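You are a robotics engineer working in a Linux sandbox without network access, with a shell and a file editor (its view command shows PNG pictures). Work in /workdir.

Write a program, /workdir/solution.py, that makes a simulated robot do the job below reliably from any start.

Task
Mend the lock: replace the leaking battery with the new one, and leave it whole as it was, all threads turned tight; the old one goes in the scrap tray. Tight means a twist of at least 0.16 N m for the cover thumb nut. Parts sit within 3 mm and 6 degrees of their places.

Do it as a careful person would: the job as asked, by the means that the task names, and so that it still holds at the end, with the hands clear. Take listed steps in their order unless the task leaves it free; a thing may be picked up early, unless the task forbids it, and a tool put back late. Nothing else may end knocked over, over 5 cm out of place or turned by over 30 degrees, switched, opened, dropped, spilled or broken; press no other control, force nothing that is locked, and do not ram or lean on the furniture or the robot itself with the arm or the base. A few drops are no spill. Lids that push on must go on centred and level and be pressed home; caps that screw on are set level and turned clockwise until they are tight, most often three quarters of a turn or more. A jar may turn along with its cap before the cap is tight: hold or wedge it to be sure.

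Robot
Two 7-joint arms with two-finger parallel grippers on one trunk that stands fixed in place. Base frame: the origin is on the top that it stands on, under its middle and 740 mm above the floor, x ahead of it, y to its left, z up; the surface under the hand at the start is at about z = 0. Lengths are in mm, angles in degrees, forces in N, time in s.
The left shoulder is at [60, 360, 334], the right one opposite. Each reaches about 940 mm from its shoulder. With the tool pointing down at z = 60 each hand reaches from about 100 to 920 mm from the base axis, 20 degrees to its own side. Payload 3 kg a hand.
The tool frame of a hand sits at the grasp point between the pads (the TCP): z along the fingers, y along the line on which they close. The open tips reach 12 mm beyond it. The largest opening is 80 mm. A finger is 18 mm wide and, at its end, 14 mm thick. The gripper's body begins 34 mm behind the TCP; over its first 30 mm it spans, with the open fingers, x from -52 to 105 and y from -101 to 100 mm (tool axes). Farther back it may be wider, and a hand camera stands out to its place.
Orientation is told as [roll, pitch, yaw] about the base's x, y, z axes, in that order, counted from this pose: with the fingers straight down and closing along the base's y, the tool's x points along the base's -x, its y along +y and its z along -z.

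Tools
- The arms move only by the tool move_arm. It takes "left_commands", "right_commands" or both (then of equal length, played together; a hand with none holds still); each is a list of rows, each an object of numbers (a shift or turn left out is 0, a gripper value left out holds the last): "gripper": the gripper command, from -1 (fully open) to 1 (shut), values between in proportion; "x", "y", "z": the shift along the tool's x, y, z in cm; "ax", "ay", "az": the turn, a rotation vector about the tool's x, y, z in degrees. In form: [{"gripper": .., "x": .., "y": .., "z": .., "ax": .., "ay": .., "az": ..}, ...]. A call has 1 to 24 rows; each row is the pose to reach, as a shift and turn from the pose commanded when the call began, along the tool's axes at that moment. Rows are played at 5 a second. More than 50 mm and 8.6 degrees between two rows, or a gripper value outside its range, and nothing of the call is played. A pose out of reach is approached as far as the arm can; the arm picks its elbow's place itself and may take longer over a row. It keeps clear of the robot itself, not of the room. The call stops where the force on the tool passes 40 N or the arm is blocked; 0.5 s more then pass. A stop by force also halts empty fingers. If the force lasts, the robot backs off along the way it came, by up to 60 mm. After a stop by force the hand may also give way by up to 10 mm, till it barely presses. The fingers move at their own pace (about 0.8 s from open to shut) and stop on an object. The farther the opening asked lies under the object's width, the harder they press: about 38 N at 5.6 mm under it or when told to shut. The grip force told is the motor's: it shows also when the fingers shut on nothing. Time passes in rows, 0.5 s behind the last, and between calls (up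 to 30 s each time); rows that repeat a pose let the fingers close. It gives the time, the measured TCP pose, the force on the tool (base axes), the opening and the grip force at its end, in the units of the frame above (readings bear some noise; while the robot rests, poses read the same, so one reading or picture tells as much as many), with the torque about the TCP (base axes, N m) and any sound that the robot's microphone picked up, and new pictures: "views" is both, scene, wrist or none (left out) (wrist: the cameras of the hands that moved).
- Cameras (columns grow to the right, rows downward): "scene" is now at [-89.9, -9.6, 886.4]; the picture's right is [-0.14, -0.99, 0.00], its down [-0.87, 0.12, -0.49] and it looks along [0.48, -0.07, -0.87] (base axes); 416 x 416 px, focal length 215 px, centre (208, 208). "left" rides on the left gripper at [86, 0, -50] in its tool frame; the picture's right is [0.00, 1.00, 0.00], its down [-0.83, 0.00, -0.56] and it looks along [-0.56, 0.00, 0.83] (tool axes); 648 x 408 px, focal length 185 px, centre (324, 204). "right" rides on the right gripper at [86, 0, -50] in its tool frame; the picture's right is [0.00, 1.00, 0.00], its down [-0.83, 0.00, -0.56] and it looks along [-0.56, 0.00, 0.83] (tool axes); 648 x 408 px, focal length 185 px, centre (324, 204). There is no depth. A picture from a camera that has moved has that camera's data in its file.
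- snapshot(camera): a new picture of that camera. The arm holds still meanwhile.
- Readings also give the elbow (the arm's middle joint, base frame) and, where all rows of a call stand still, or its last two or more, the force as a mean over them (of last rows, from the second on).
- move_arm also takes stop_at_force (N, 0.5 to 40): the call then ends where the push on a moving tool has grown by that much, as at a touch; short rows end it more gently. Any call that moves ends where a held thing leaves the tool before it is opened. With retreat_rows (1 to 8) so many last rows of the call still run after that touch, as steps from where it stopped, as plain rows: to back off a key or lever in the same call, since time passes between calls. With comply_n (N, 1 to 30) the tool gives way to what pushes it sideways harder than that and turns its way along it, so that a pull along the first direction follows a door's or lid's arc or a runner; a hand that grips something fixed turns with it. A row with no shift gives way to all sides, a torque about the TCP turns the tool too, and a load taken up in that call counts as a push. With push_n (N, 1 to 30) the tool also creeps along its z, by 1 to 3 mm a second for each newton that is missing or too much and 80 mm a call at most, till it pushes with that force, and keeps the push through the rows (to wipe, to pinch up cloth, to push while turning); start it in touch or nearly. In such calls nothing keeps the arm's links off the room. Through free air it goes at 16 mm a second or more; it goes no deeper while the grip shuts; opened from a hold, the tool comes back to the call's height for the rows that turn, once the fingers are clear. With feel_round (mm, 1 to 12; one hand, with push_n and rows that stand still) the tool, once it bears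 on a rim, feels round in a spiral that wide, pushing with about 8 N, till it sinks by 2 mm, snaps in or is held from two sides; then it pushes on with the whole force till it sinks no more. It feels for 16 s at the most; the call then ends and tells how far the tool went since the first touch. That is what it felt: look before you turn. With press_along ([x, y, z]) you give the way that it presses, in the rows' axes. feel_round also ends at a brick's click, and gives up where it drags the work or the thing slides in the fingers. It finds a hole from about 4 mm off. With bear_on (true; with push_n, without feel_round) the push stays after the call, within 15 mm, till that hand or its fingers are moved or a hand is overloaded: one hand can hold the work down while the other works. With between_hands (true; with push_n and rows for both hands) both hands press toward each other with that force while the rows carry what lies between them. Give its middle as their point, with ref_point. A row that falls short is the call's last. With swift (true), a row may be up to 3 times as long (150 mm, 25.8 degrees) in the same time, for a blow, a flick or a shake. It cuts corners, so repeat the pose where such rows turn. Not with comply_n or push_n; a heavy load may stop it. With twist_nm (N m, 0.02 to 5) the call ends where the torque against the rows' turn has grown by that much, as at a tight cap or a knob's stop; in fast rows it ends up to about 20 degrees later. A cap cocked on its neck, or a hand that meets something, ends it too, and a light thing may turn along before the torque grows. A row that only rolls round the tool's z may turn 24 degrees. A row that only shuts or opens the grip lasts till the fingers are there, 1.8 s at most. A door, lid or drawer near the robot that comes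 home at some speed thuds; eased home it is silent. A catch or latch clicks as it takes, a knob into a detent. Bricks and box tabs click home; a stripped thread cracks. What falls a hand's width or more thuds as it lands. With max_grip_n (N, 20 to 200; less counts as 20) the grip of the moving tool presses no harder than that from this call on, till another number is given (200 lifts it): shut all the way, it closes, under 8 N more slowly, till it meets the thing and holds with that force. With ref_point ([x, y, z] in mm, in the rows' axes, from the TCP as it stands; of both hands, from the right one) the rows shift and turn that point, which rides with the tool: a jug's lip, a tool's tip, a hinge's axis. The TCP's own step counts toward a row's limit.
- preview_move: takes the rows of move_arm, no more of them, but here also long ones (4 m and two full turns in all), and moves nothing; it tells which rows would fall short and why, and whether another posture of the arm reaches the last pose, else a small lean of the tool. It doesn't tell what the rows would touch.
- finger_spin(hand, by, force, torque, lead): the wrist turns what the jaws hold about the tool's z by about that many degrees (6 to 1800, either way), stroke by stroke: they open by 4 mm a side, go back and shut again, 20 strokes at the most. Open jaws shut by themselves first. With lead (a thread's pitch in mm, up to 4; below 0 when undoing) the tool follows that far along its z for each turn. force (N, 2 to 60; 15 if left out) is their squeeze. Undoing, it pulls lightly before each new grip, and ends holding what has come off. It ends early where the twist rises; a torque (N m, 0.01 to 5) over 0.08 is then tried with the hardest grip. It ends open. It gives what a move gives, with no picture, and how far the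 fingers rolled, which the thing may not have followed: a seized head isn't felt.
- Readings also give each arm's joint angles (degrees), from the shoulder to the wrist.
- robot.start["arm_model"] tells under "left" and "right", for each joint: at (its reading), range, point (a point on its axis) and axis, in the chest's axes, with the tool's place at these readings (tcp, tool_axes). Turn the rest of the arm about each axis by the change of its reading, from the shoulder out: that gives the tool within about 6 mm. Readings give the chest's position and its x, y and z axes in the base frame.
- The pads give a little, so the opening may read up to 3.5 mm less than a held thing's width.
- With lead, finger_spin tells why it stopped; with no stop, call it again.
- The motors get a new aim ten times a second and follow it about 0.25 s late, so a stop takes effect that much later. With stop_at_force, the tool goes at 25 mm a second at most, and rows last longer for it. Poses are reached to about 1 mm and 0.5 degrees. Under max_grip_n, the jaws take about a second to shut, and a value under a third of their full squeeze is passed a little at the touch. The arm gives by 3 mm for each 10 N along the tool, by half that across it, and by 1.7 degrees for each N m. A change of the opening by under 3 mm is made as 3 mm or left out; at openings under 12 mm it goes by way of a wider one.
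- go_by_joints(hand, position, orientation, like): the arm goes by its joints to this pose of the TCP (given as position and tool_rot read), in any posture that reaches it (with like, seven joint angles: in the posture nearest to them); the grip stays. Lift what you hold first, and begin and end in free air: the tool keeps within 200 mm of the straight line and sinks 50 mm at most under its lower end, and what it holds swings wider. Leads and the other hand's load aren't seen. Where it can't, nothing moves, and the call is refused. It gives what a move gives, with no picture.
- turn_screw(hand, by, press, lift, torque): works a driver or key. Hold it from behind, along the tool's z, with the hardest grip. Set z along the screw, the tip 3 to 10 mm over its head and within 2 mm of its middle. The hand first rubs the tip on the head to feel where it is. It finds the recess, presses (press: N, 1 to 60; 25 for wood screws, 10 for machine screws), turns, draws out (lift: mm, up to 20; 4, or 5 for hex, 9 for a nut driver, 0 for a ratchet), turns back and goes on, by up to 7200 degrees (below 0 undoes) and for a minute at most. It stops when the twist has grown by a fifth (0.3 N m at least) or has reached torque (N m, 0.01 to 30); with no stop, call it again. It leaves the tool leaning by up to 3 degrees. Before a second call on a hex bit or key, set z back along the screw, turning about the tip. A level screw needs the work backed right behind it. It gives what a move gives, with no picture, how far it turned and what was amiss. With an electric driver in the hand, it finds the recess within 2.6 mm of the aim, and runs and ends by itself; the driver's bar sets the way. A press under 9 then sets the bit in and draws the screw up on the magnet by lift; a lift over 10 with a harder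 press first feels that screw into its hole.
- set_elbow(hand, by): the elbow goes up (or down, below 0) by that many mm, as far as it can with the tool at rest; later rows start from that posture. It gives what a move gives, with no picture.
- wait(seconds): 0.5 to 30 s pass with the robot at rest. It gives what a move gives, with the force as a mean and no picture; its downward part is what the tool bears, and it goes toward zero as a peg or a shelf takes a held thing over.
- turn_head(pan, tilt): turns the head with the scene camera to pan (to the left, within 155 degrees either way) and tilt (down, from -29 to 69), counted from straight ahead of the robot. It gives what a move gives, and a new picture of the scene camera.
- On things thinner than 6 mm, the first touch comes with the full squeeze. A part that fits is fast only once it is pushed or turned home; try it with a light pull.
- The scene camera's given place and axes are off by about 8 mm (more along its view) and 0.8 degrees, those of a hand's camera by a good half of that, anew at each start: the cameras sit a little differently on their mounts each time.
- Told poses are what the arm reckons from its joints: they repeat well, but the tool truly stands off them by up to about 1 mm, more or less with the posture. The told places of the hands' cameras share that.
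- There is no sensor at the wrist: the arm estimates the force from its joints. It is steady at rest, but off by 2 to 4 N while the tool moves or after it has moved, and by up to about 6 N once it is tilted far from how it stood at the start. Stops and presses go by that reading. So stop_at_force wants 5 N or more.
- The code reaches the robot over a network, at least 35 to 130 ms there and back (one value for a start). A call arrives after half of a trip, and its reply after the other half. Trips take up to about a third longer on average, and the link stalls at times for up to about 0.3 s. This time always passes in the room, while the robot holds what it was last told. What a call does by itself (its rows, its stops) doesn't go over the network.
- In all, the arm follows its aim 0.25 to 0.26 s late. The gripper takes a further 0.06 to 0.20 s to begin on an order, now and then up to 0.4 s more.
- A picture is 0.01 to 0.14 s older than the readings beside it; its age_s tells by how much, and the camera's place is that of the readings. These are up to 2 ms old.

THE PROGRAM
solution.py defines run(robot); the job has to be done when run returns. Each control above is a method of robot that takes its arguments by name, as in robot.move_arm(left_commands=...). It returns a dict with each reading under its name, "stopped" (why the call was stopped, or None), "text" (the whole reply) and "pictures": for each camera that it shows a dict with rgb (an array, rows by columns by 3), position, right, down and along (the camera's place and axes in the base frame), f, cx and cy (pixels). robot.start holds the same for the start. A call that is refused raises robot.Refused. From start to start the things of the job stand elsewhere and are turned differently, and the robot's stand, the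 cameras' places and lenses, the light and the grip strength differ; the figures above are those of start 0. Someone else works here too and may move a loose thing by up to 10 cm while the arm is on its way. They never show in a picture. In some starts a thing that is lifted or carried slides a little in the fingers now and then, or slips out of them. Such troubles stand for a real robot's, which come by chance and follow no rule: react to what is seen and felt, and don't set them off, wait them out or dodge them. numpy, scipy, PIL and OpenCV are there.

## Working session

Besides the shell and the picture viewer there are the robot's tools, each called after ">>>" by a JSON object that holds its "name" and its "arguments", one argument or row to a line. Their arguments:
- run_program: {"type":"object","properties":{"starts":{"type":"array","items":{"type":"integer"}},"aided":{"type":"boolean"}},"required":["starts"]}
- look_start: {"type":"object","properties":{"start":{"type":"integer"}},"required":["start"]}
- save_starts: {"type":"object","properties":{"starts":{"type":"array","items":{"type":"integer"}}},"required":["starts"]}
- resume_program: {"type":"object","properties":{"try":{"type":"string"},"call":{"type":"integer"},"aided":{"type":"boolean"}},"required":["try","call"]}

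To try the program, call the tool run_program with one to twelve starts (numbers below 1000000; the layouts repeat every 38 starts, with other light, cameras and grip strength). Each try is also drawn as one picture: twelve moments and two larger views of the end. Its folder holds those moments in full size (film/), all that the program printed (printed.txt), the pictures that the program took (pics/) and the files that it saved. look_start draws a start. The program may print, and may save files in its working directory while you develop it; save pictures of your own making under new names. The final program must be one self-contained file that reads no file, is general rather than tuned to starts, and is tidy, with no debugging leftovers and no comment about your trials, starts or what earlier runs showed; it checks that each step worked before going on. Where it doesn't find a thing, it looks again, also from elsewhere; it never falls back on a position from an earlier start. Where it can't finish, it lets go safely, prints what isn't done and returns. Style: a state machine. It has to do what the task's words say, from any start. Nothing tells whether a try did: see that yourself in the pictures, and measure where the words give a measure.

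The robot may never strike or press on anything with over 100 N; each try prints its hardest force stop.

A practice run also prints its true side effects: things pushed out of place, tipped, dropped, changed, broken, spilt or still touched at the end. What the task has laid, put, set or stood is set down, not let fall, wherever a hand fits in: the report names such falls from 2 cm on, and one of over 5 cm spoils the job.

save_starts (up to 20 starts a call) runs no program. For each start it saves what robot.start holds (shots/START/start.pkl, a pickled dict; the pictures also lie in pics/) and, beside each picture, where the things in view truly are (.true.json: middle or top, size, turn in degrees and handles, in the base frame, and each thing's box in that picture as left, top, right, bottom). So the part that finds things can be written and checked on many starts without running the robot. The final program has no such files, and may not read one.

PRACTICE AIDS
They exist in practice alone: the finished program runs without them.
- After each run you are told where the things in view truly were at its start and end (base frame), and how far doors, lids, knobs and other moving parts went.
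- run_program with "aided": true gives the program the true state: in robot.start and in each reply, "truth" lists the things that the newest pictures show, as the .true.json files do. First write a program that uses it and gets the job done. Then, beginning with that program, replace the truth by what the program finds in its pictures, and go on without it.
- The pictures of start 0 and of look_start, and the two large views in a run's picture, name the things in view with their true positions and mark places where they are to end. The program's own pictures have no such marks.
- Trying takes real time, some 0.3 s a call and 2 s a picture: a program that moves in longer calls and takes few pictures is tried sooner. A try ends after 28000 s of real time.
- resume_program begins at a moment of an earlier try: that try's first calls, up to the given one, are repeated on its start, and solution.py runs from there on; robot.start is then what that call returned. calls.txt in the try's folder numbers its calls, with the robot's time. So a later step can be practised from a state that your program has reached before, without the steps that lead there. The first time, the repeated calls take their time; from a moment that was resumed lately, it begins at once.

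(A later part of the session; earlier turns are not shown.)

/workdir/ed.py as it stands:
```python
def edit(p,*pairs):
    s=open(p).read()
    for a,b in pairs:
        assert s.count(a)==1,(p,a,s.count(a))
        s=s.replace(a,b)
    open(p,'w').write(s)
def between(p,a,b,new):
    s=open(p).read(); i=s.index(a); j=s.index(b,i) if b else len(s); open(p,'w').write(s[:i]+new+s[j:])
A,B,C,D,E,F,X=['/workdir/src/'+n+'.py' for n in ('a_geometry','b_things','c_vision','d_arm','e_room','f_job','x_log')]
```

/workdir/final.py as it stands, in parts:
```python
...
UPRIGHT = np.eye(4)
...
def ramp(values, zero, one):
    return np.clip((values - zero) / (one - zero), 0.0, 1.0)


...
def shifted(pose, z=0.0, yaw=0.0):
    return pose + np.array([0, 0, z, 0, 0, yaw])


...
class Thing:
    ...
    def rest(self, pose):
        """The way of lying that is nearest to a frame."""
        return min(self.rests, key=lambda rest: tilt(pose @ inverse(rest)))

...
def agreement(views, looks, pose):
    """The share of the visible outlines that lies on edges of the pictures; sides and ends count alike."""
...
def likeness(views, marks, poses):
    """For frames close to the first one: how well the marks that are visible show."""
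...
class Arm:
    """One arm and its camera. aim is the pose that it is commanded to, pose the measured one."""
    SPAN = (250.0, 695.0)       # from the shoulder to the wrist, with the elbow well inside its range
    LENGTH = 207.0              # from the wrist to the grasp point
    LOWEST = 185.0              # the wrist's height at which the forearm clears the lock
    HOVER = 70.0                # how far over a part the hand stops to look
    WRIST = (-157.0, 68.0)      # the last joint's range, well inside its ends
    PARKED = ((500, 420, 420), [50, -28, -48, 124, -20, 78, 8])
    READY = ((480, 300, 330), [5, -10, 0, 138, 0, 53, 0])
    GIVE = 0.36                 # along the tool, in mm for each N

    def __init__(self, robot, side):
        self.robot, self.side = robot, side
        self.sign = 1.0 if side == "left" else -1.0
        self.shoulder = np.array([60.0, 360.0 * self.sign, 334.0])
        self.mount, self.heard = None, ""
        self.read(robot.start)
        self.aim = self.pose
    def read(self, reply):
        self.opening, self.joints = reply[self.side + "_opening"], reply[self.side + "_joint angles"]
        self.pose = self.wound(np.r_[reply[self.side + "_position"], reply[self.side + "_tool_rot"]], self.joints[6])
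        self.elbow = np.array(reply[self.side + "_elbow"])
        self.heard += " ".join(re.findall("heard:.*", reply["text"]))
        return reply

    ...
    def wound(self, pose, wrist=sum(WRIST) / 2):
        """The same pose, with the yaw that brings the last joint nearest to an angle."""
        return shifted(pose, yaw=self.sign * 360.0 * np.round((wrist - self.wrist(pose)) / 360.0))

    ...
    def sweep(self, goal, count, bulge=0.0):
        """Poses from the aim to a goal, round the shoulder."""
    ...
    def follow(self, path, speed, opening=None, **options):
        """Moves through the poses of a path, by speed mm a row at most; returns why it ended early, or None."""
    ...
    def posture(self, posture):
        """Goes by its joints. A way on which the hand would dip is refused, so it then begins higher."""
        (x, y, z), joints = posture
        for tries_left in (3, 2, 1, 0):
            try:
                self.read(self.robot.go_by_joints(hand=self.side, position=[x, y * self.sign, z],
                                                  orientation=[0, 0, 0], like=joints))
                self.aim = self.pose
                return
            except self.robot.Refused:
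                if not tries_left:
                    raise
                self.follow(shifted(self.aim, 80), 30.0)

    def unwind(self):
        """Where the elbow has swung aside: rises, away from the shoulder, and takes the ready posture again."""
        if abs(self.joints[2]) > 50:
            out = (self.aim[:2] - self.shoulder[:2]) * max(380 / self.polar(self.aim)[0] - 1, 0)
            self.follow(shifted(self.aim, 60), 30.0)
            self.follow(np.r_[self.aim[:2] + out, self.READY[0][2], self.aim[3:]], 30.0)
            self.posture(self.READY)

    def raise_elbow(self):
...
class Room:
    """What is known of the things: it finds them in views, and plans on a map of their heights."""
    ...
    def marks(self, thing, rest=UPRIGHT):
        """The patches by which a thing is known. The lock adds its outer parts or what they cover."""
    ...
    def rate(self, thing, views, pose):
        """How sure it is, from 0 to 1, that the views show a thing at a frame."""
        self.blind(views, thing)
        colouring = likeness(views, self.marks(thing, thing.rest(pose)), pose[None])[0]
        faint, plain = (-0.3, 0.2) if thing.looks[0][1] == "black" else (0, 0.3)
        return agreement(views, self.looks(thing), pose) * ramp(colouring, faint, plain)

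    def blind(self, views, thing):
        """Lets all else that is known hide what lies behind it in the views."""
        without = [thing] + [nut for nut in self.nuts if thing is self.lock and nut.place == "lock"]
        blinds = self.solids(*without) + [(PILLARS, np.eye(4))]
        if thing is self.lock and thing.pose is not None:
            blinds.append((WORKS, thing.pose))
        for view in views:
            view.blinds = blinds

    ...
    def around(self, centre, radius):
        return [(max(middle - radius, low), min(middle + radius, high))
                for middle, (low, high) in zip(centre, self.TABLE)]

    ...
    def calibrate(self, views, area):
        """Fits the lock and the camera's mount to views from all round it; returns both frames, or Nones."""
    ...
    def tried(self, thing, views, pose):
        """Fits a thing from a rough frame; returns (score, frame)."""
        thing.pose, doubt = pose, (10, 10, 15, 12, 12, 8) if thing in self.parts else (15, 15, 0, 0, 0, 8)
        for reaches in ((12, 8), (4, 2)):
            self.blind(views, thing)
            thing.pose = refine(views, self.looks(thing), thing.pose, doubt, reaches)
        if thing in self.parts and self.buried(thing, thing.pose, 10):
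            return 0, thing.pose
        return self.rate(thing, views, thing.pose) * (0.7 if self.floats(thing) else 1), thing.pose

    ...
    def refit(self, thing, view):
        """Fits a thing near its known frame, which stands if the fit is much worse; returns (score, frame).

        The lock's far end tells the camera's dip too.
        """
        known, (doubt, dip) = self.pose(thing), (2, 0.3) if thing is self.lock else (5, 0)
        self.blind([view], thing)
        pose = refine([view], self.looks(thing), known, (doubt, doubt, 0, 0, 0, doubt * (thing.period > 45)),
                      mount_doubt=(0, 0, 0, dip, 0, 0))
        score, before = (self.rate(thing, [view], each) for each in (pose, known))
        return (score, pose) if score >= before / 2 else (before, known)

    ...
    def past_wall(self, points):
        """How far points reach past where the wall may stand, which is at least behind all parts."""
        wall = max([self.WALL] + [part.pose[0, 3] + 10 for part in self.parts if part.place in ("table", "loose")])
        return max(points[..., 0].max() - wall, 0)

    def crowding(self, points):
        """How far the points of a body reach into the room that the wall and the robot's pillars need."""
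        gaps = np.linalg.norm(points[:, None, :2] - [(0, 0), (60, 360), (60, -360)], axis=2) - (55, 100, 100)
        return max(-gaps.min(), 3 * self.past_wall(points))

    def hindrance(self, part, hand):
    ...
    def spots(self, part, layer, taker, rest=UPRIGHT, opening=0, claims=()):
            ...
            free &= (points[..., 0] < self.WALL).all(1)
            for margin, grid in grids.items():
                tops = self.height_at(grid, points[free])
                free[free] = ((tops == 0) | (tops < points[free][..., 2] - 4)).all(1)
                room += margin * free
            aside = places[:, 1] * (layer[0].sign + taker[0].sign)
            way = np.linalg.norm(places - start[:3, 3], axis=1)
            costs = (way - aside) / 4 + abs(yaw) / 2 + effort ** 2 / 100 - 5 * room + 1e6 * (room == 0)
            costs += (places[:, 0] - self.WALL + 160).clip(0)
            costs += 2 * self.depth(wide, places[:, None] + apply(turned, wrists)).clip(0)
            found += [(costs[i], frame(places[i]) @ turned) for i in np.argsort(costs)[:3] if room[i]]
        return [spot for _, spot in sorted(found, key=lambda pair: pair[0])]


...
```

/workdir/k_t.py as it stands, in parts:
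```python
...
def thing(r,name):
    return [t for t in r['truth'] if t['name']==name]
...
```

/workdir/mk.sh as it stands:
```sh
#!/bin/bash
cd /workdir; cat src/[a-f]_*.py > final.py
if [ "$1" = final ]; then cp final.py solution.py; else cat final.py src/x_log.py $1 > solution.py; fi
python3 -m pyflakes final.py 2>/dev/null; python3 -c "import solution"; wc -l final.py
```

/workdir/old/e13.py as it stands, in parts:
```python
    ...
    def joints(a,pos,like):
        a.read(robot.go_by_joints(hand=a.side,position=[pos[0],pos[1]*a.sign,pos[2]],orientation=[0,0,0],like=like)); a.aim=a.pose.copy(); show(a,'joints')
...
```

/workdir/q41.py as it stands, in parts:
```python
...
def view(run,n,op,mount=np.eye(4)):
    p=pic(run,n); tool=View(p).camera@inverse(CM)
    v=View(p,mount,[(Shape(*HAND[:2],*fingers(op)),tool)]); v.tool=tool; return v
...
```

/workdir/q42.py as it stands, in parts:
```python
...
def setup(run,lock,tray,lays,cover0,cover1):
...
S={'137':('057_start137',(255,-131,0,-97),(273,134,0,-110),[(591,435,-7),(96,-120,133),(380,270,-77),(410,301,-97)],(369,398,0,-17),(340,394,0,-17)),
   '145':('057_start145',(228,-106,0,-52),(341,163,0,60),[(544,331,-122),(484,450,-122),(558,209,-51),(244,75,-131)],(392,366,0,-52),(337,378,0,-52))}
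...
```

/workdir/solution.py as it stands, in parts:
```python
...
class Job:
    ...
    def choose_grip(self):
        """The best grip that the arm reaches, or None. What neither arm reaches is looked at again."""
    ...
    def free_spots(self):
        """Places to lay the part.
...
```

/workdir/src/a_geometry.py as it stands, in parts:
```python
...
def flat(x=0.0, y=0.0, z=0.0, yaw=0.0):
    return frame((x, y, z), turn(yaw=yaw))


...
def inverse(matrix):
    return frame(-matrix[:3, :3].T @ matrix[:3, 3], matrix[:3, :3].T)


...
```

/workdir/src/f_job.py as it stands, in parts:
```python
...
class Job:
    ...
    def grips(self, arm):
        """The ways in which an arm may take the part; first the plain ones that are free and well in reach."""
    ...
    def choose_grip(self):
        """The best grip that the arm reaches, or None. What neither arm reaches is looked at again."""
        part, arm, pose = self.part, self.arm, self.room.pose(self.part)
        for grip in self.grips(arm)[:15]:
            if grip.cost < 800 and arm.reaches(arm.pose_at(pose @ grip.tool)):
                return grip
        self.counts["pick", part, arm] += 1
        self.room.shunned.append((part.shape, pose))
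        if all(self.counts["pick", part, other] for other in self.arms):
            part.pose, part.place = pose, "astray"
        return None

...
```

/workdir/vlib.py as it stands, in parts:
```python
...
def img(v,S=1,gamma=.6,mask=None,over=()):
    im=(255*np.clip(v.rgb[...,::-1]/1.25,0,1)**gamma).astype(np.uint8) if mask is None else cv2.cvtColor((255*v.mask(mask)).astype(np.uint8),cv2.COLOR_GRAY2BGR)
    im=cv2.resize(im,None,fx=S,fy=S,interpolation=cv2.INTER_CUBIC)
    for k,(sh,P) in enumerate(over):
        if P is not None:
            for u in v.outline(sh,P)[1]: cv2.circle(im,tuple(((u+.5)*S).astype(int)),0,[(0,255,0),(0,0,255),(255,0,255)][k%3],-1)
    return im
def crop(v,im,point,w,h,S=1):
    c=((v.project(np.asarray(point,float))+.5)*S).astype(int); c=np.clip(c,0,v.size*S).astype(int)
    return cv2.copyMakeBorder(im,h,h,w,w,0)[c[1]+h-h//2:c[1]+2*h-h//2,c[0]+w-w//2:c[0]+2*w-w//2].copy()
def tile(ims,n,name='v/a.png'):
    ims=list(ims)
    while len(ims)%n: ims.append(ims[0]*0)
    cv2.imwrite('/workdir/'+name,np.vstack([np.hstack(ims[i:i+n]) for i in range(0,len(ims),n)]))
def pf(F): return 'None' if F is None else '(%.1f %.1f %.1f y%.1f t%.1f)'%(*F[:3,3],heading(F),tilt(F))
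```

View /workdir/runs/059_start155/film.png

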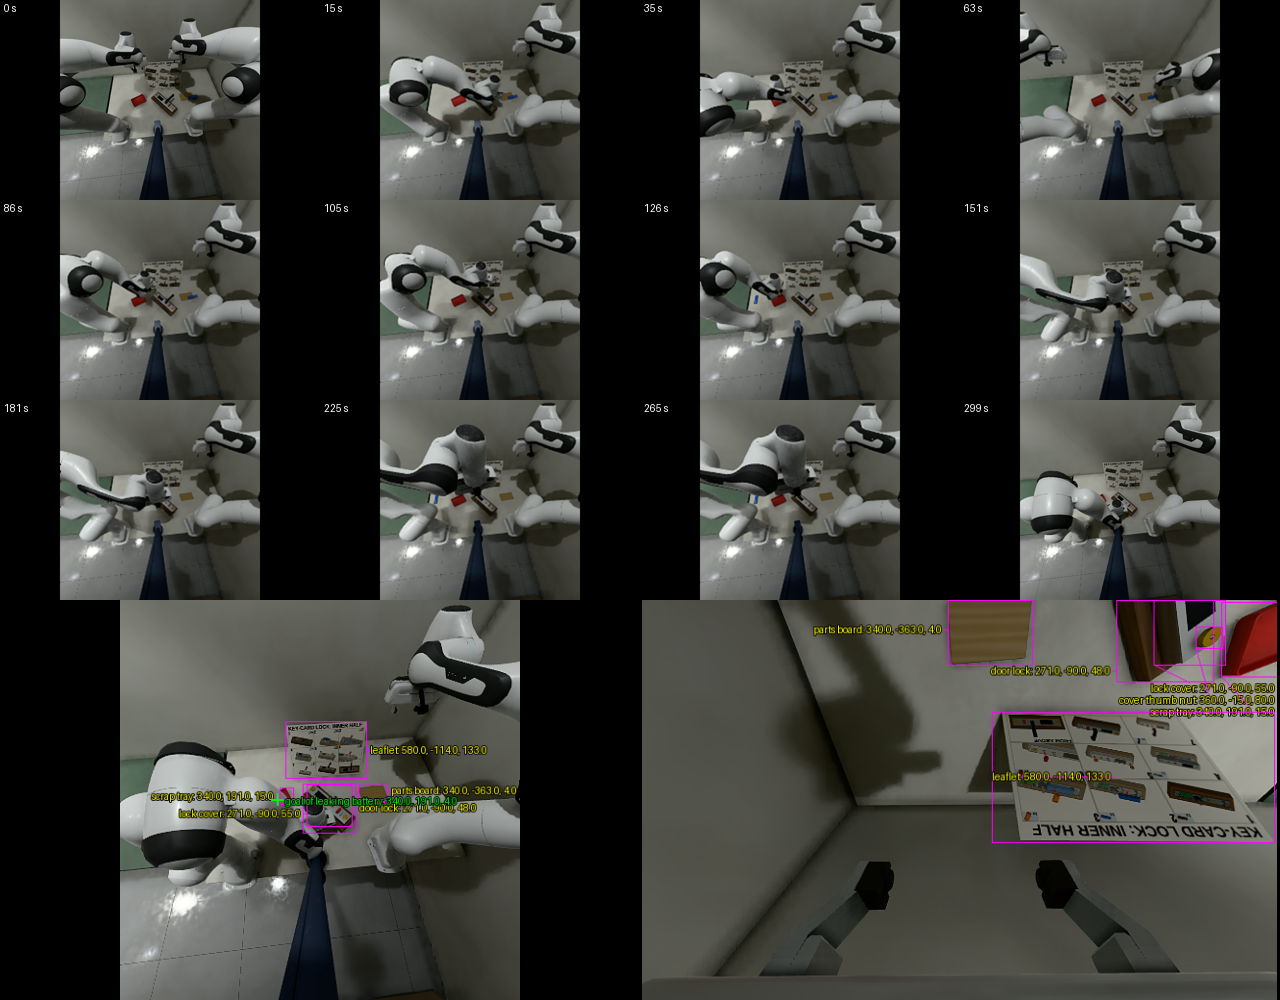

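```bash
cd /workdir; ls runs/059_start149/pics | grep left.png | head -4 | tr '\n' ' '; cat > q43.py <<'E'
from q41 import *
run='059_start149'
names=sorted(os.path.basename(f)[:-4] for f in glob.glob(f'runs/{run}/pics/*left.png'))
room=Room(); room.lock.pose=flat(273,-104,0,-92)
pose,mount=room.calibrate([view(run,n,80) for n in names[1:4]],room.around(np.array([273.,-104]),150)); print(pf(pose))
room.lock.pose=pose; room.lock.place='table'
for p in room.outer: p.place,p.pose='table',flat(900,900)
K=room.pose(room.old); ims=[]
for n,op in (('292',44),('311',80),('315',80),('319',80)):
    v=view(run,n+'_left',op,mount); s,P=room.refit(room.old,v)
    print(n,'refit %.2f'%s,pf(inverse(K)@P),'agree %.2f'%agreement([v],room.old.looks,K),'like %.2f'%likeness([v],room.marks(room.old),K[None])[0])
    ims.append(crop(v,img(v,3,over=[(room.old.shape,K)]),K[:3,3],400,500,3))
tile(ims,4)
vs=[view(run,n+'_left',80,mount) for n in ('311','315','319')]
room.old.place,room.old.pose='astray',K
s,P=room.tried(room.old,vs,K); print('tried %.2f'%s,pf(inverse(K)@P),'agree %.2f'%agreement(vs,room.old.looks,P),'like %.2f'%likeness(vs,room.marks(room.old),P[None])[0],'seat %.2f'%room.rate(room.old,vs,K))
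E
python3 q43.py; sed -n 1,19p src/a_geometry.py
```

```text
000_left.png 012_left.png 016_left.png 021_left.png (272.8 -103.5 0.0 y-92.0 t0.0)
292 refit 0.37 (0.3 -1.0 0.0 y-1.9 t0.0) agree 0.28 like 0.62
311 refit 0.28 (0.1 1.2 0.0 y-1.1 t0.0) agree 0.29 like 0.60
315 refit 0.51 (-0.1 1.7 0.0 y-0.2 t0.0) agree 0.22 like 0.65
319 refit 0.57 (-0.1 -0.2 0.0 y0.6 t0.0) agree 0.62 like 0.64
tried 0.50 (-0.3 -0.3 -0.3 y0.2 t7.2) agree 0.50 like 0.59 seat 0.40
"""Replaces the leaking battery of a key-card door lock.

The left arm takes the lock apart (lever, thumb turn, two thumb nuts, cover, clamp, battery) and
builds it up again in the reverse order; the right arm helps where the left cannot reach. Things
are found by fitting their outlines to the pictures. The job is a state machine (class Job) that
moves one part at a time and checks each move. Lengths are in mm, angles in degrees, forces in N.
"""
import itertools
import re
from collections import Counter
from dataclasses import dataclass
from enum import Enum
from functools import lru_cache

import cv2
import numpy as np
from scipy.optimize import least_squares
from scipy.spatial.transform import Rotation
```

View /workdir/v/a.png

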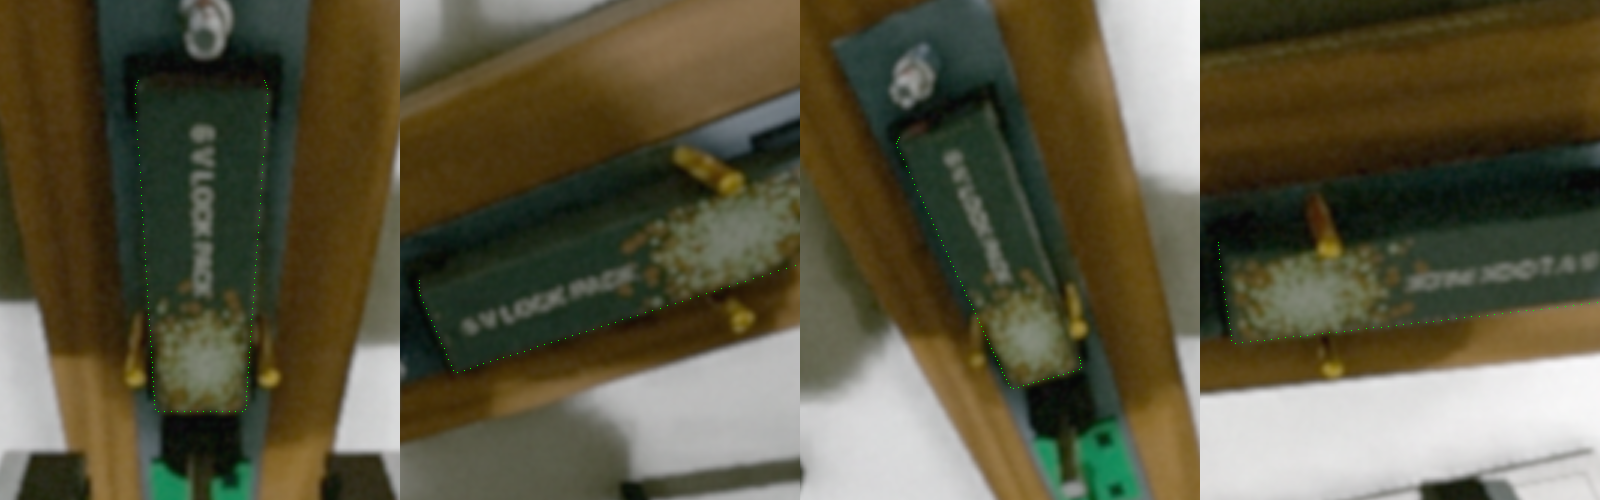

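```bash
cd /workdir; python3 - <<'E'
from ed import *
edit(E,("""    def blind(self, views, thing):
""","""    def certainty(self, thing, views, pose):
        \"\"\"Like rate. In shadow the old battery's edges are faint, so its label and crust count too, if plain.\"\"\"
        score = self.rate(thing, views, pose)
        if thing is self.old and thing.rest(pose) is UPRIGHT:
            score += 0.4 * (1 - score) * ramp(likeness(views, self.marks(thing), pose[None])[0], 0.35, 0.55)
        return score

    def blind(self, views, thing):
"""),
("        return self.rate(thing, views, thing.pose) * (0.7","        return self.certainty(thing, views, thing.pose) * (0.7"),
("        score, before = (self.rate(thing, [view], each)","        score, before = (self.certainty(thing, [view], each)"),
("""            costs += (places[:, 0] - self.WALL + 160).clip(0)
""","""            costs += (places[:, 0] - self.WALL + 160).clip(0) + 1.5 * self.nearness(places, (200, 260, 260)).clip(0)
"""),
("""    def crowding(self, points):
""","""    def nearness(self, points, radii):
        \"\"\"How far each point lies within the radii round the head's pillar and the two shoulders.\"\"\"
        return (radii - np.linalg.norm(points[:, None, :2] - [(0, 0), (60, 360), (60, -360)], axis=2)).max(1)

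    def crowding(self, points):
"""),
("""        gaps = np.linalg.norm(points[:, None, :2] - [(0, 0), (60, 360), (60, -360)], axis=2) - (55, 100, 100)
        return max(-gaps.min(), 3 * self.past_wall(points))
""","""        return max(self.nearness(points, (55, 100, 100)).max(), 3 * self.past_wall(points))
"""))
edit(D,("""        \"\"\"Goes by its joints. A way on which the hand would dip is refused, so it then begins higher.\"\"\"""",
"""        \"\"\"Goes by its joints. Where that is refused, it begins higher, and then nearer to the goal too.\"\"\""""),
("""                self.follow(shifted(self.aim, 80), 30.0)
""","""                self.follow(shifted(self.aim, 80), 30.0)
                if tries_left < 3:
                    over = self.wound(np.array([x, y * self.sign, self.aim[2], 0, 0, 0]))
                    self.follow(self.sweep(over, 9)[:5 if tries_left == 2 else 9], 30.0)
"""))
edit(F,("""        for grip in self.grips(arm)[:15]:""","""        for grip in self.grips(arm)[:15 * (1 + self.counts["pick", part, arm])]:"""))
E
cat > src/x_155.py <<'E'

def RESUME(job):
    def run():
        arm = job.arm = job.arms[0]
        print('before', arm.pose, arm.joints, arm.opening)
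        try: arm.unwind()
        except job.robot.Refused as e: print('REFUSED', e)
        print('after', arm.pose, arm.joints, arm.opening)
    job.run = run
E
./mk.sh src/x_155.py; (python3 q43.py; python3 q42.py | grep -E "free|shunned" | cut -c1-90)
```

```text
1818 final.py
(272.8 -103.5 0.0 y-92.0 t0.0)
292 refit 0.62 (0.3 -1.0 0.0 y-1.9 t0.0) agree 0.28 like 0.62
311 refit 0.56 (0.1 1.2 0.0 y-1.1 t0.0) agree 0.29 like 0.60
315 refit 0.70 (-0.1 1.7 0.0 y-0.2 t0.0) agree 0.22 like 0.65
319 refit 0.74 (-0.1 -0.2 0.0 y0.6 t0.0) agree 0.62 like 0.64
tried 0.70 (-0.3 -0.3 -0.3 y0.2 t7.2) agree 0.50 like 0.59 seat 0.40
free ['(395.0 390.0 0.0 y-17.0 t0.0)', '(410.0 390.0 0.0 y-17.0 t0.0)', '(410.0 375.0 0.0 
shunned ['(395.0 390.0 0.0 y-17.0 t0.0)', '(410.0 390.0 0.0 y-17.0 t0.0)', '(410.0 375.0 0
free ['(395.0 345.0 0.0 y-52.0 t0.0)', '(410.0 345.0 0.0 y-52.0 t0.0)', '(410.0 330.0 0.0 
shunned ['(395.0 345.0 0.0 y-52.0 t0.0)', '(410.0 345.0 0.0 y-52.0 t0.0)', '(410.0 330.0 0
```

>>> {"name": "resume_program", "arguments": {
  "try": "059_start155",
  "call": 106
}}

```text
start 155: the program ran to its end; ended at 162 s after 11 calls; force stops 0; side effects: lock lever is still touched; picture: runs/060_start155/film.png
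truly, at the start (base frame, mm): door lock middle [271.0, -90.0, 48.0], turned -140.0 degrees; new battery middle [322.0, -431.0, 17.0], turned 97.0 degrees; lock cover middle [271.0, -90.0, 55.0], turned -140.0 degrees; cover thumb nut middle [360.0, -15.0, 80.0], turned -140.0 degrees; door lever middle [285.0, -146.0, 95.0], turned -140.0 degrees; lock scrap top [340.0, 191.0, 4.0], turned -67.0 degrees; leaflet middle [580.0, -114.0, 133.0], turned -91.0 degrees; scrap tray middle [340.0, 191.0, 15.0], turned -67.0 degrees; parts board middle [340.0, -363.0, 4.0], turned -86.0 degrees
truly, at the end (base frame, mm): door lock middle [271.0, -90.0, 48.0], turned -140.0 degrees; new battery middle [380.0, 451.0, 9.0], turned -3.0 degrees; lock cover middle [271.0, -90.0, 55.0], turned -140.0 degrees; cover thumb nut middle [360.0, -15.0, 80.0], turned -140.0 degrees; door lever middle [425.0, 300.0, 567.0], turned 90.0 degrees; lock scrap top [340.0, 191.0, 4.0], turned -67.0 degrees; parts board middle [340.0, -363.0, 4.0], turned -86.0 degrees
before [ 139.2   31.    43.2    0.    -0.2 -170.2] [-76.2, -12.8, 162.4, 162.6, 38.7, 6.5, -122.1] 22.8
REFUSED it found no way there; nothing moved
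after [ 4.784e+02  2.999e+02  5.708e+02  1.000e-01 -3.000e-01  0.000e+00] [-113.7, 31.9, 140.4, 105.2, -20.3, 99.6, 27.6] 22.8
t 162.1 calls 11 pics 0
```

```bash
cd /workdir; ./mk.sh final; cat runs/060_start155/full.txt | cut -c1-260; grep -n "Refused\|refused" runs/060_start155/log.txt
```

```text
1818 final.py
1 148.5 move_arm {} 4 [[139.6, 31.2, 103.3], [0.0, -0.2, -170.2], [0.8, -0.3, -1.5], 22.8, 33.3, [-60.0, 5.2, 132.8, 166.9, -12.5, 17.0, -85.3], [0.13, 0.08, -0.1]] 
2 151.1 move_arm {} 10 [[149.2, -9.9, 329.7], [-0.3, -0.1, -170.1], [0.4, 0.7, -1.6], 22.8, 32.9, [-65.0, 35.9, 144.8, 147.2, -21.7, 65.3, -75.3], [0.01, 0.16, -0.13]] 
4 152.7 move_arm {} 5 [[148.8, -10.3, 409.5], [-0.3, -0.1, -170.1], [0.8, 0.2, -1.5], 22.8, 33.1, [-60.3, 40.2, 145.7, 137.4, -21.6, 78.5, -73.3], [0.06, 0.1, -0.1]] 
6 154.2 move_arm {} 5 [[148.4, -10.9, 489.4], [-0.3, -0.1, -170.1], [1.3, -0.5, -1.4], 22.8, 32.8, [-59.9, 38.6, 149.2, 125.5, -18.5, 89.3, -74.7], [0.14, -0.06, -0.17]] 
7 157.4 move_arm {} 13 [[356.8, 89.2, 490.0], [0.3, 0.1, -84.9], [-0.2, -1.0, -1.2], 22.8, 33.3, [-88.5, 37.0, 144.8, 122.8, -20.7, 88.9, -22.5], [0.05, -0.26, 0.11]] 
9 158.9 move_arm {} 5 [[356.3, 88.7, 570.4], [0.3, 0.1, -85.0], [-0.1, -0.7, -0.6], 22.8, 33.6, [-87.0, 33.0, 146.3, 108.4, -18.2, 99.5, -24.3], [0.05, -0.1, -0.21]] 
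10 162.1 move_arm {} 13 [[478.4, 299.9, 570.8], [0.1, -0.3, 0.0], [0.6, -2.1, -0.8], 22.8, 33.3, [-113.7, 31.9, 140.4, 105.2, -20.3, 99.6, 27.6], [0.31, -0.28, 0.08]] 
```

```bash
cd /workdir; cat > src/x_155.py <<'E'

def RESUME(job):
    def run():
        arm = job.arm = job.arms[0]
        def by(pos, like):
            try:
                arm.read(job.robot.go_by_joints(hand='left', position=pos, orientation=[0, 0, 0], like=[float(v) for v in like])); arm.aim = arm.pose
                print('ok', pos, np.round(like), '->', arm.joints); return True
            except job.robot.Refused as e: print('refused', pos, np.round(like), str(e)[:60]); return False
        arm.follow(shifted(arm.aim, 60), 30.0); arm.follow(np.r_[149, -10, 330, arm.aim[3:]], 30.0)
        R = np.array(Arm.READY[1], float)
        arm.follow(arm.sweep(arm.wound(np.array([480, 300, 330, 0, 0, 0.])), 9), 30.0); print('forward', arm.pose, arm.joints, arm.elbow)
        if by([480, 300, 330], R): return
        for _ in range(3):
            by([480, 300, 330], (np.array(arm.joints) + R) / 2)
            if by([480, 300, 330], R): return
        arm.read(job.robot.set_elbow(hand='left', by=100)); print('elbow', arm.joints, arm.elbow)
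        for pos in ([530, 300, 330], [600, 300, 330]):
            by(pos, (np.array(arm.joints) + R) / 2)
            if by(pos, R): return
    job.run = run
E
./mk.sh src/x_155.py
```

```text
1818 final.py
```

>>> {"name": "resume_program", "arguments": {
  "try": "059_start155",
  "call": 106
}}

```text
start 155: the program ran to its end; ended at 159 s after 16 calls; force stops 0; side effects: lock lever is still touched; picture: runs/061_start155/film.png
truly, at the start (base frame, mm): door lock middle [271.0, -90.0, 48.0], turned -140.0 degrees; new battery middle [322.0, -431.0, 17.0], turned 97.0 degrees; lock cover middle [271.0, -90.0, 55.0], turned -140.0 degrees; cover thumb nut middle [360.0, -15.0, 80.0], turned -140.0 degrees; door lever middle [285.0, -146.0, 95.0], turned -140.0 degrees; lock scrap top [340.0, 191.0, 4.0], turned -67.0 degrees; leaflet middle [580.0, -114.0, 133.0], turned -91.0 degrees; scrap tray middle [340.0, 191.0, 15.0], turned -67.0 degrees; parts board middle [340.0, -363.0, 4.0], turned -86.0 degrees
truly, at the end (base frame, mm): door lock middle [271.0, -90.0, 48.0], turned -140.0 degrees; new battery middle [380.0, 451.0, 9.0], turned -3.0 degrees; lock cover middle [271.0, -90.0, 55.0], turned -140.0 degrees; cover thumb nut middle [360.0, -15.0, 80.0], turned -140.0 degrees; door lever middle [426.0, 300.0, 327.0], turned 90.0 degrees; lock scrap top [340.0, 191.0, 4.0], turned -67.0 degrees; scrap tray middle [340.0, 191.0, 15.0], turned -67.0 degrees; parts board middle [340.0, -363.0, 4.0], turned -86.0 degrees
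forward [ 4.789e+02  3.003e+02  3.309e+02  4.000e-01 -2.000e-01  2.000e-01] [-124.6, 29.9, 136.8, 140.5, -22.8, 64.0, 26.8] [ 47.  479.  638.2]
refused [480, 300, 330] [  5. -10.   0. 138.   0.  53.   0.] it found no way there; nothing moved
refused [480, 300, 330] [-60.  10.  68. 139. -11.  58.  13.] it found no way there; nothing moved
refused [480, 300, 330] [  5. -10.   0. 138.   0.  53.   0.] it found no way there; nothing moved
refused [480, 300, 330] [-60.  10.  68. 139. -11.  58.  13.] it found no way there; nothing moved
refused [480, 300, 330] [  5. -10.   0. 138.   0.  53.   0.] it found no way there; nothing moved
refused [480, 300, 330] [-60.  10.  68. 139. -11.  58.  13.] it found no way there; nothing moved
refused [480, 300, 330] [  5. -10.   0. 138.   0.  53.   0.] it found no way there; nothing moved
elbow [-147.5, 23.3, 157.3, 141.3, -10.6, 60.8, 16.8] [ 31.1 416.1 654. ]
refused [530, 300, 330] [-71.   7.  79. 140.  -5.  57.   8.] it found no way there; nothing moved
refused [530, 300, 330] [  5. -10.   0. 138.   0.  53.   0.] it found no way there; nothing moved
refused [600, 300, 330] [-71.   7.  79. 140.  -5.  57.   8.] it found no way there; nothing moved
refused [600, 300, 330] [  5. -10.   0. 138.   0.  53.   0.] it found no way there; nothing moved
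t 159.1 calls 16 pics 0
```

```bash
cd /workdir; ./mk.sh final
```

```text
1818 final.py
```

```bash
cd /workdir; cat > src/x_155.py <<'E'

def RESUME(job):
    def run():
        arm = job.arm = job.arms[0]
        def by(pos, like):
            try:
                arm.read(job.robot.go_by_joints(hand='left', position=pos, orientation=[0, 0, 0], like=[float(v) for v in like])); arm.aim = arm.pose
                print('ok', pos, np.round(like), '->', arm.joints); return True
            except job.robot.Refused as e: print('refused', pos, np.round(like), str(e)[:60]); return False
        arm.follow(shifted(arm.aim, 60), 30.0); arm.follow(np.r_[149, -10, 330, arm.aim[3:]], 30.0)
        R = np.array(Arm.READY[1], float)
        arm.follow(arm.sweep(arm.wound(np.array([480, 300, 330, 0, 0, 0.])), 9), 30.0)
        for pos in ([550, 360, 220], [550, 360, 150]):
            print(arm.follow(np.r_[pos, arm.aim[3:]], 30.0), arm.pose, arm.joints, arm.elbow)
            if by([480, 300, 330], R) or by(pos, R): return
            arm.read(job.robot.set_elbow(hand='left', by=100)); print('elbow', arm.joints, arm.elbow)
            if by([480, 300, 330], R) or by(pos, R): return
    job.run = run
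E
./mk.sh src/x_155.py
```

```text
1818 final.py
```

>>> {"name": "resume_program", "arguments": {
  "try": "059_start155",
  "call": 106
}}

```text
start 155: the program ran to its end; ended at 164 s after 7 calls; force stops 0; side effects: lock lever is still touched; picture: runs/062_start155/film.png
truly, at the start (base frame, mm): door lock middle [271.0, -90.0, 48.0], turned -140.0 degrees; new battery middle [322.0, -431.0, 17.0], turned 97.0 degrees; lock cover middle [271.0, -90.0, 55.0], turned -140.0 degrees; cover thumb nut middle [360.0, -15.0, 80.0], turned -140.0 degrees; door lever middle [285.0, -146.0, 95.0], turned -140.0 degrees; lock scrap top [340.0, 191.0, 4.0], turned -67.0 degrees; leaflet middle [580.0, -114.0, 133.0], turned -91.0 degrees; scrap tray middle [340.0, 191.0, 15.0], turned -67.0 degrees; parts board middle [340.0, -363.0, 4.0], turned -86.0 degrees
truly, at the end (base frame, mm): door lock middle [271.0, -90.0, 48.0], turned -140.0 degrees; new battery middle [380.0, 451.0, 9.0], turned -3.0 degrees; lock cover middle [271.0, -90.0, 55.0], turned -140.0 degrees; cover thumb nut middle [360.0, -15.0, 80.0], turned -140.0 degrees; door lever middle [497.0, 360.0, 217.0], turned 90.0 degrees; lock scrap top [340.0, 191.0, 4.0], turned -67.0 degrees; scrap tray middle [340.0, 191.0, 15.0], turned -67.0 degrees; parts board middle [340.0, -363.0, 4.0], turned -86.0 degrees
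None [5.488e+02 3.609e+02 2.213e+02 2.000e-01 0.000e+00 0.000e+00] [-113.5, 2.3, 113.4, 137.7, -3.5, 43.3, 2.5] [137.  372.  650.9]
refused [480, 300, 330] [  5. -10.   0. 138.   0.  53.   0.] it found no way there; nothing moved
ok [550, 360, 220] [  5. -10.   0. 138.   0.  53.   0.] -> [-28.5, -0.5, 28.5, 137.2, 0.2, 43.4, -0.1]
t 163.6 calls 7 pics 0
```

```bash
cd /workdir; ./mk.sh final
```

```text
1818 final.py
```

```bash
cd /workdir; python3 - <<'E'
from ed import *
edit(D,("""        \"\"\"Goes by its joints. Where that is refused, it begins higher, and then nearer to the goal too.\"\"\"""",
"""        \"\"\"Goes by its joints. A way on which the hand would dip is refused, so it then begins higher.\"\"\""""),
("""                if tries_left < 3:
                    over = self.wound(np.array([x, y * self.sign, self.aim[2], 0, 0, 0]))
                    self.follow(self.sweep(over, 9)[:5 if tries_left == 2 else 9], 30.0)
""",""),
("""    GIVE = 0.36 ""","""    ERECT = ((595, 360, 305), [0, 0, 0, 122, 0, 58, 0])         # the upper arm stands upright
    GIVE = 0.36 """),
("""        \"\"\"Where the elbow has swung aside: rises, away from the shoulder, and takes the ready posture again.\"\"\"
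""","""        \"\"\"Where the elbow has swung aside: rises, away from the shoulder, and takes the ready posture again.

        A shoulder that has flipped over can turn back only while the upper arm stands upright.
        \"\"\"
"""),
("""            self.posture(self.READY)
""","""            if abs(self.joints[2]) > 100:
                for (x, y, z), _ in (self.READY, self.ERECT):
                    self.follow(self.sweep(self.wound(np.array([x, y * self.sign, z, 0, 0, 0], float)), 9), 30.0)
                self.posture(self.ERECT)
            self.posture(self.READY)
"""))
E
cat > src/x_155.py <<'E'

def RESUME(job):
    def run():
        arm = job.arm = job.arms[0]
        try: arm.unwind()
        except job.robot.Refused as e: print('REFUSED', e)
        print('after', arm.pose, arm.joints, arm.opening)
    job.run = run
E
./mk.sh src/x_155.py
```

```text
1823 final.py
```

>>> {"name": "resume_program", "arguments": {
  "try": "059_start155",
  "call": 106
}}

```text
start 155: the program ran to its end; ended at 166 s after 7 calls; force stops 0; side effects: lock lever is still touched; picture: runs/063_start155/film.png
truly, at the start (base frame, mm): door lock middle [271.0, -90.0, 48.0], turned -140.0 degrees; new battery middle [322.0, -431.0, 17.0], turned 97.0 degrees; lock cover middle [271.0, -90.0, 55.0], turned -140.0 degrees; cover thumb nut middle [360.0, -15.0, 80.0], turned -140.0 degrees; door lever middle [285.0, -146.0, 95.0], turned -140.0 degrees; lock scrap top [340.0, 191.0, 4.0], turned -67.0 degrees; leaflet middle [580.0, -114.0, 133.0], turned -91.0 degrees; scrap tray middle [340.0, 191.0, 15.0], turned -67.0 degrees; parts board middle [340.0, -363.0, 4.0], turned -86.0 degrees
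truly, at the end (base frame, mm): door lock middle [271.0, -90.0, 48.0], turned -140.0 degrees; new battery middle [380.0, 451.0, 9.0], turned -3.0 degrees; lock cover middle [271.0, -90.0, 55.0], turned -140.0 degrees; cover thumb nut middle [360.0, -15.0, 80.0], turned -140.0 degrees; door lever middle [427.0, 299.0, 327.0], turned 90.0 degrees; lock scrap top [340.0, 191.0, 4.0], turned -67.0 degrees; scrap tray middle [340.0, 191.0, 15.0], turned -67.0 degrees; parts board middle [340.0, -363.0, 4.0], turned -86.0 degrees
after [4.802e+02 2.998e+02 3.300e+02 0.000e+00 1.000e-01 1.000e-01] [5.6, -21.1, 2.5, 141.1, 1.0, 60.0, 7.4] 22.8
t 165.6 calls 7 pics 0
```

```bash
cd /workdir; ./mk.sh final; cut -c1-190 runs/063_start155/full.txt; awk 'length>120' solution.py; grep -nE "truth|pickle|RESUME|debug|open\(" solution.py; diff old/solution_059.py solution.py; python3 - <<'E'
from q42 import *
# the changed planning code on a crowded table, for both arms
job=setup(*S['145']); room=job.room
for part in (room.lever,room.knob,room.nuts[0]):
    job.part=part
    for arm in job.arms:
        job.arm=job.taker=arm; job.grip=job.choose_grip() or job.grips(arm)[0]
        part.place='hand'; print(part.name,arm.side,[pf(s) for s in job.free_spots()[:2]]); part.place='table'
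pts=np.random.rand(50,3)*300
print(room.crowding(pts),max(-(np.linalg.norm(pts[:,None,:2]-[(0,0),(60,360),(60,-360)],axis=2)-(55,100,100)).min(),3*room.past_wall(pts)))
E
```

```text
1823 final.py
1 148.5 move_arm {} 4 [[139.6, 31.2, 103.3], [0.0, -0.2, -170.2], [0.8, -0.3, -1.5], 22.8, 33.3, [-60.0, 5.2, 132.8, 166.9, -12.5, 17.0, -85.3], [0.13, 0.08, -0.1]] 
2 151.1 move_arm {} 10 [[149.2, -9.9, 329.7], [-0.3, -0.1, -170.1], [0.4, 0.7, -1.6], 22.8, 32.9, [-65.0, 35.9, 144.8, 147.2, -21.7, 65.3, -75.3], [0.01, 0.16, -0.13]] 
3 154.2 move_arm {} 13 [[357.2, 89.5, 329.7], [0.1, -0.1, -85.0], [1.5, -0.2, -0.7], 22.8, 33.0, [-95.3, 32.8, 141.1, 144.2, -22.2, 64.2, -24.3], [-0.02, -0.11, 0.08]] 
4 157.4 move_arm {} 13 [[479.1, 300.8, 330.5], [0.2, -0.2, 0.3], [-0.2, -1.0, -1.2], 22.8, 33.0, [-124.1, 30.1, 136.2, 140.5, -23.0, 64.0, 27.0], [0.15, -0.36, 0.13]] 
5 159.3 move_arm {} 7 [[594.2, 360.5, 306.7], [0.2, -0.2, 0.2], [-0.9, -0.2, 0.0], 22.8, 33.0, [-114.2, 2.1, 114.7, 123.5, -2.5, 57.2, 2.0], [0.04, -0.28, -0.07]] 
6 163.5 go_by_joints {'hand': 'left', 'position': [595, 360.0, 305], 'orientation': [0, 0, 0], 'like': [0, 0, 0, 122, 0, 58, 0]} 0 [[595.3, 360.0, 305.5], [0.1, 0.1, 0.1], [-1.5, -0.4, -1.6]
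7 165.6 go_by_joints {'hand': 'left', 'position': [480, 300.0, 330], 'orientation': [0, 0, 0], 'like': [5, -10, 0, 138, 0, 53, 0]} 0 [[480.2, 299.8, 330.0], [0.0, 0.1, 0.1], [1.5, -1.0, 0.1]
607a608
>     ERECT = ((595, 360, 305), [0, 0, 0, 122, 0, 58, 0])         # the upper arm stands upright
786c787,790
<         """Where the elbow has swung aside: rises, away from the shoulder, and takes the ready posture again."""
---
>         """Where the elbow has swung aside: rises, away from the shoulder, and takes the ready posture again.
> 
>         A shoulder that has flipped over can turn back only while the upper arm stands upright.
>         """
790a795,798
>             if abs(self.joints[2]) > 100:
>                 for (x, y, z), _ in (self.READY, self.ERECT):
>                     self.follow(self.sweep(self.wound(np.array([x, y * self.sign, z, 0, 0, 0], float)), 9), 30.0)
>                 self.posture(self.ERECT)
887a896,902
>     def certainty(self, thing, views, pose):
>         """Like rate. In shadow the old battery's edges are faint, so its label and crust count too, if plain."""
>         score = self.rate(thing, views, pose)
>         if thing is self.old and thing.rest(pose) is UPRIGHT:
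>             score += 0.4 * (1 - score) * ramp(likeness(views, self.marks(thing), pose[None])[0], 0.35, 0.55)
>         return score
> 
986c1001
<         return self.rate(thing, views, thing.pose) * (0.7 if self.floats(thing) else 1), thing.pose
---
>         return self.certainty(thing, views, thing.pose) * (0.7 if self.floats(thing) else 1), thing.pose
1047c1062
<         score, before = (self.rate(thing, [view], each) for each in (pose, known))
---
>         score, before = (self.certainty(thing, [view], each) for each in (pose, known))
1113a1129,1132
>     def nearness(self, points, radii):
>         """How far each point lies within the radii round the head's pillar and the two shoulders."""
>         return (radii - np.linalg.norm(points[:, None, :2] - [(0, 0), (60, 360), (60, -360)], axis=2)).max(1)
> 
1116,1117c1135
<         gaps = np.linalg.norm(points[:, None, :2] - [(0, 0), (60, 360), (60, -360)], axis=2) - (55, 100, 100)
<         return max(-gaps.min(), 3 * self.past_wall(points))
---
>         return max(self.nearness(points, (55, 100, 100)).max(), 3 * self.past_wall(points))
1195c1213
<             costs += (places[:, 0] - self.WALL + 160).clip(0)
---
>             costs += (places[:, 0] - self.WALL + 160).clip(0) + 1.5 * self.nearness(places, (200, 260, 260)).clip(0)
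1673c1691
<         for grip in self.grips(arm)[:15]:
---
>         for grip in self.grips(arm)[:15 * (1 + self.counts["pick", part, arm])]:
tray (340.0 158.0 0.0 y59.8 t0.0) leaflet (530.0 -177.7 -0.0 y-88.0 t0.0)
lever left ['(500.0 345.0 0.0 y-52.0 t0.0)', '(530.0 345.0 0.0 y-32.0 t0.0)']
lever right ['(215.0 195.0 0.0 y-52.0 t0.0)', '(440.0 210.0 0.0 y-72.0 t0.0)']
thumb turn left ['(485.0 450.0 0.0 y-32.0 t0.0)', '(470.0 450.0 0.0 y-32.0 t0.0)']
thumb turn right ['(485.0 210.0 0.0 y-132.0 t0.0)', '(185.0 135.0 0.0 y-112.0 t0.0)']
far nut left ['(515.0 225.0 0.0 y-51.0 t0.0)', '(515.0 240.0 0.0 y-71.0 t0.0)']
far nut right ['(500.0 225.0 0.0 y9.0 t0.0)', '(515.0 225.0 0.0 y9.0 t0.0)']
32.55937983481451 32.55937983481451
```

```bash
cd /workdir; timeout 100 python3 - <<'E'
from q41 import *
run='059_start153'
names=sorted(os.path.basename(f)[:-4] for f in glob.glob(f'runs/{run}/pics/*left.png'))
room=Room(); room.lock.pose=flat(353,-73,0,-90)
pose,mount=room.calibrate([view(run,n,80) for n in names[1:4]],room.around(np.array([353.,-73]),150))
room.lock.pose=pose; room.lock.place='table'
for p in room.outer: p.place,p.pose='table',flat(900,900)
K=room.pose(room.old)
for n,op,what in (('274',64,'old in seat'),('343',44,'new in seat'),('362',80,'new in seat'),('367',80,'new in seat')):
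    v=view(run,n+'_left',op,mount); print(n,what,'rate %.2f certainty %.2f'%(room.rate(room.old,[v],K),room.certainty(room.old,[v],K)))
E
cmp solution.py final.py && tail -3 solution.py; python3 -m pyflakes solution.py; cp solution.py old/solution_final.py
```

```text
274 old in seat rate 0.22 certainty 0.49
343 new in seat rate 0.00 certainty 0.00
362 new in seat rate 0.00 certainty 0.00
367 new in seat rate 0.00 certainty 0.00

def run(robot):
    Job(robot).run()
python3.13: No module named pyflakes
```

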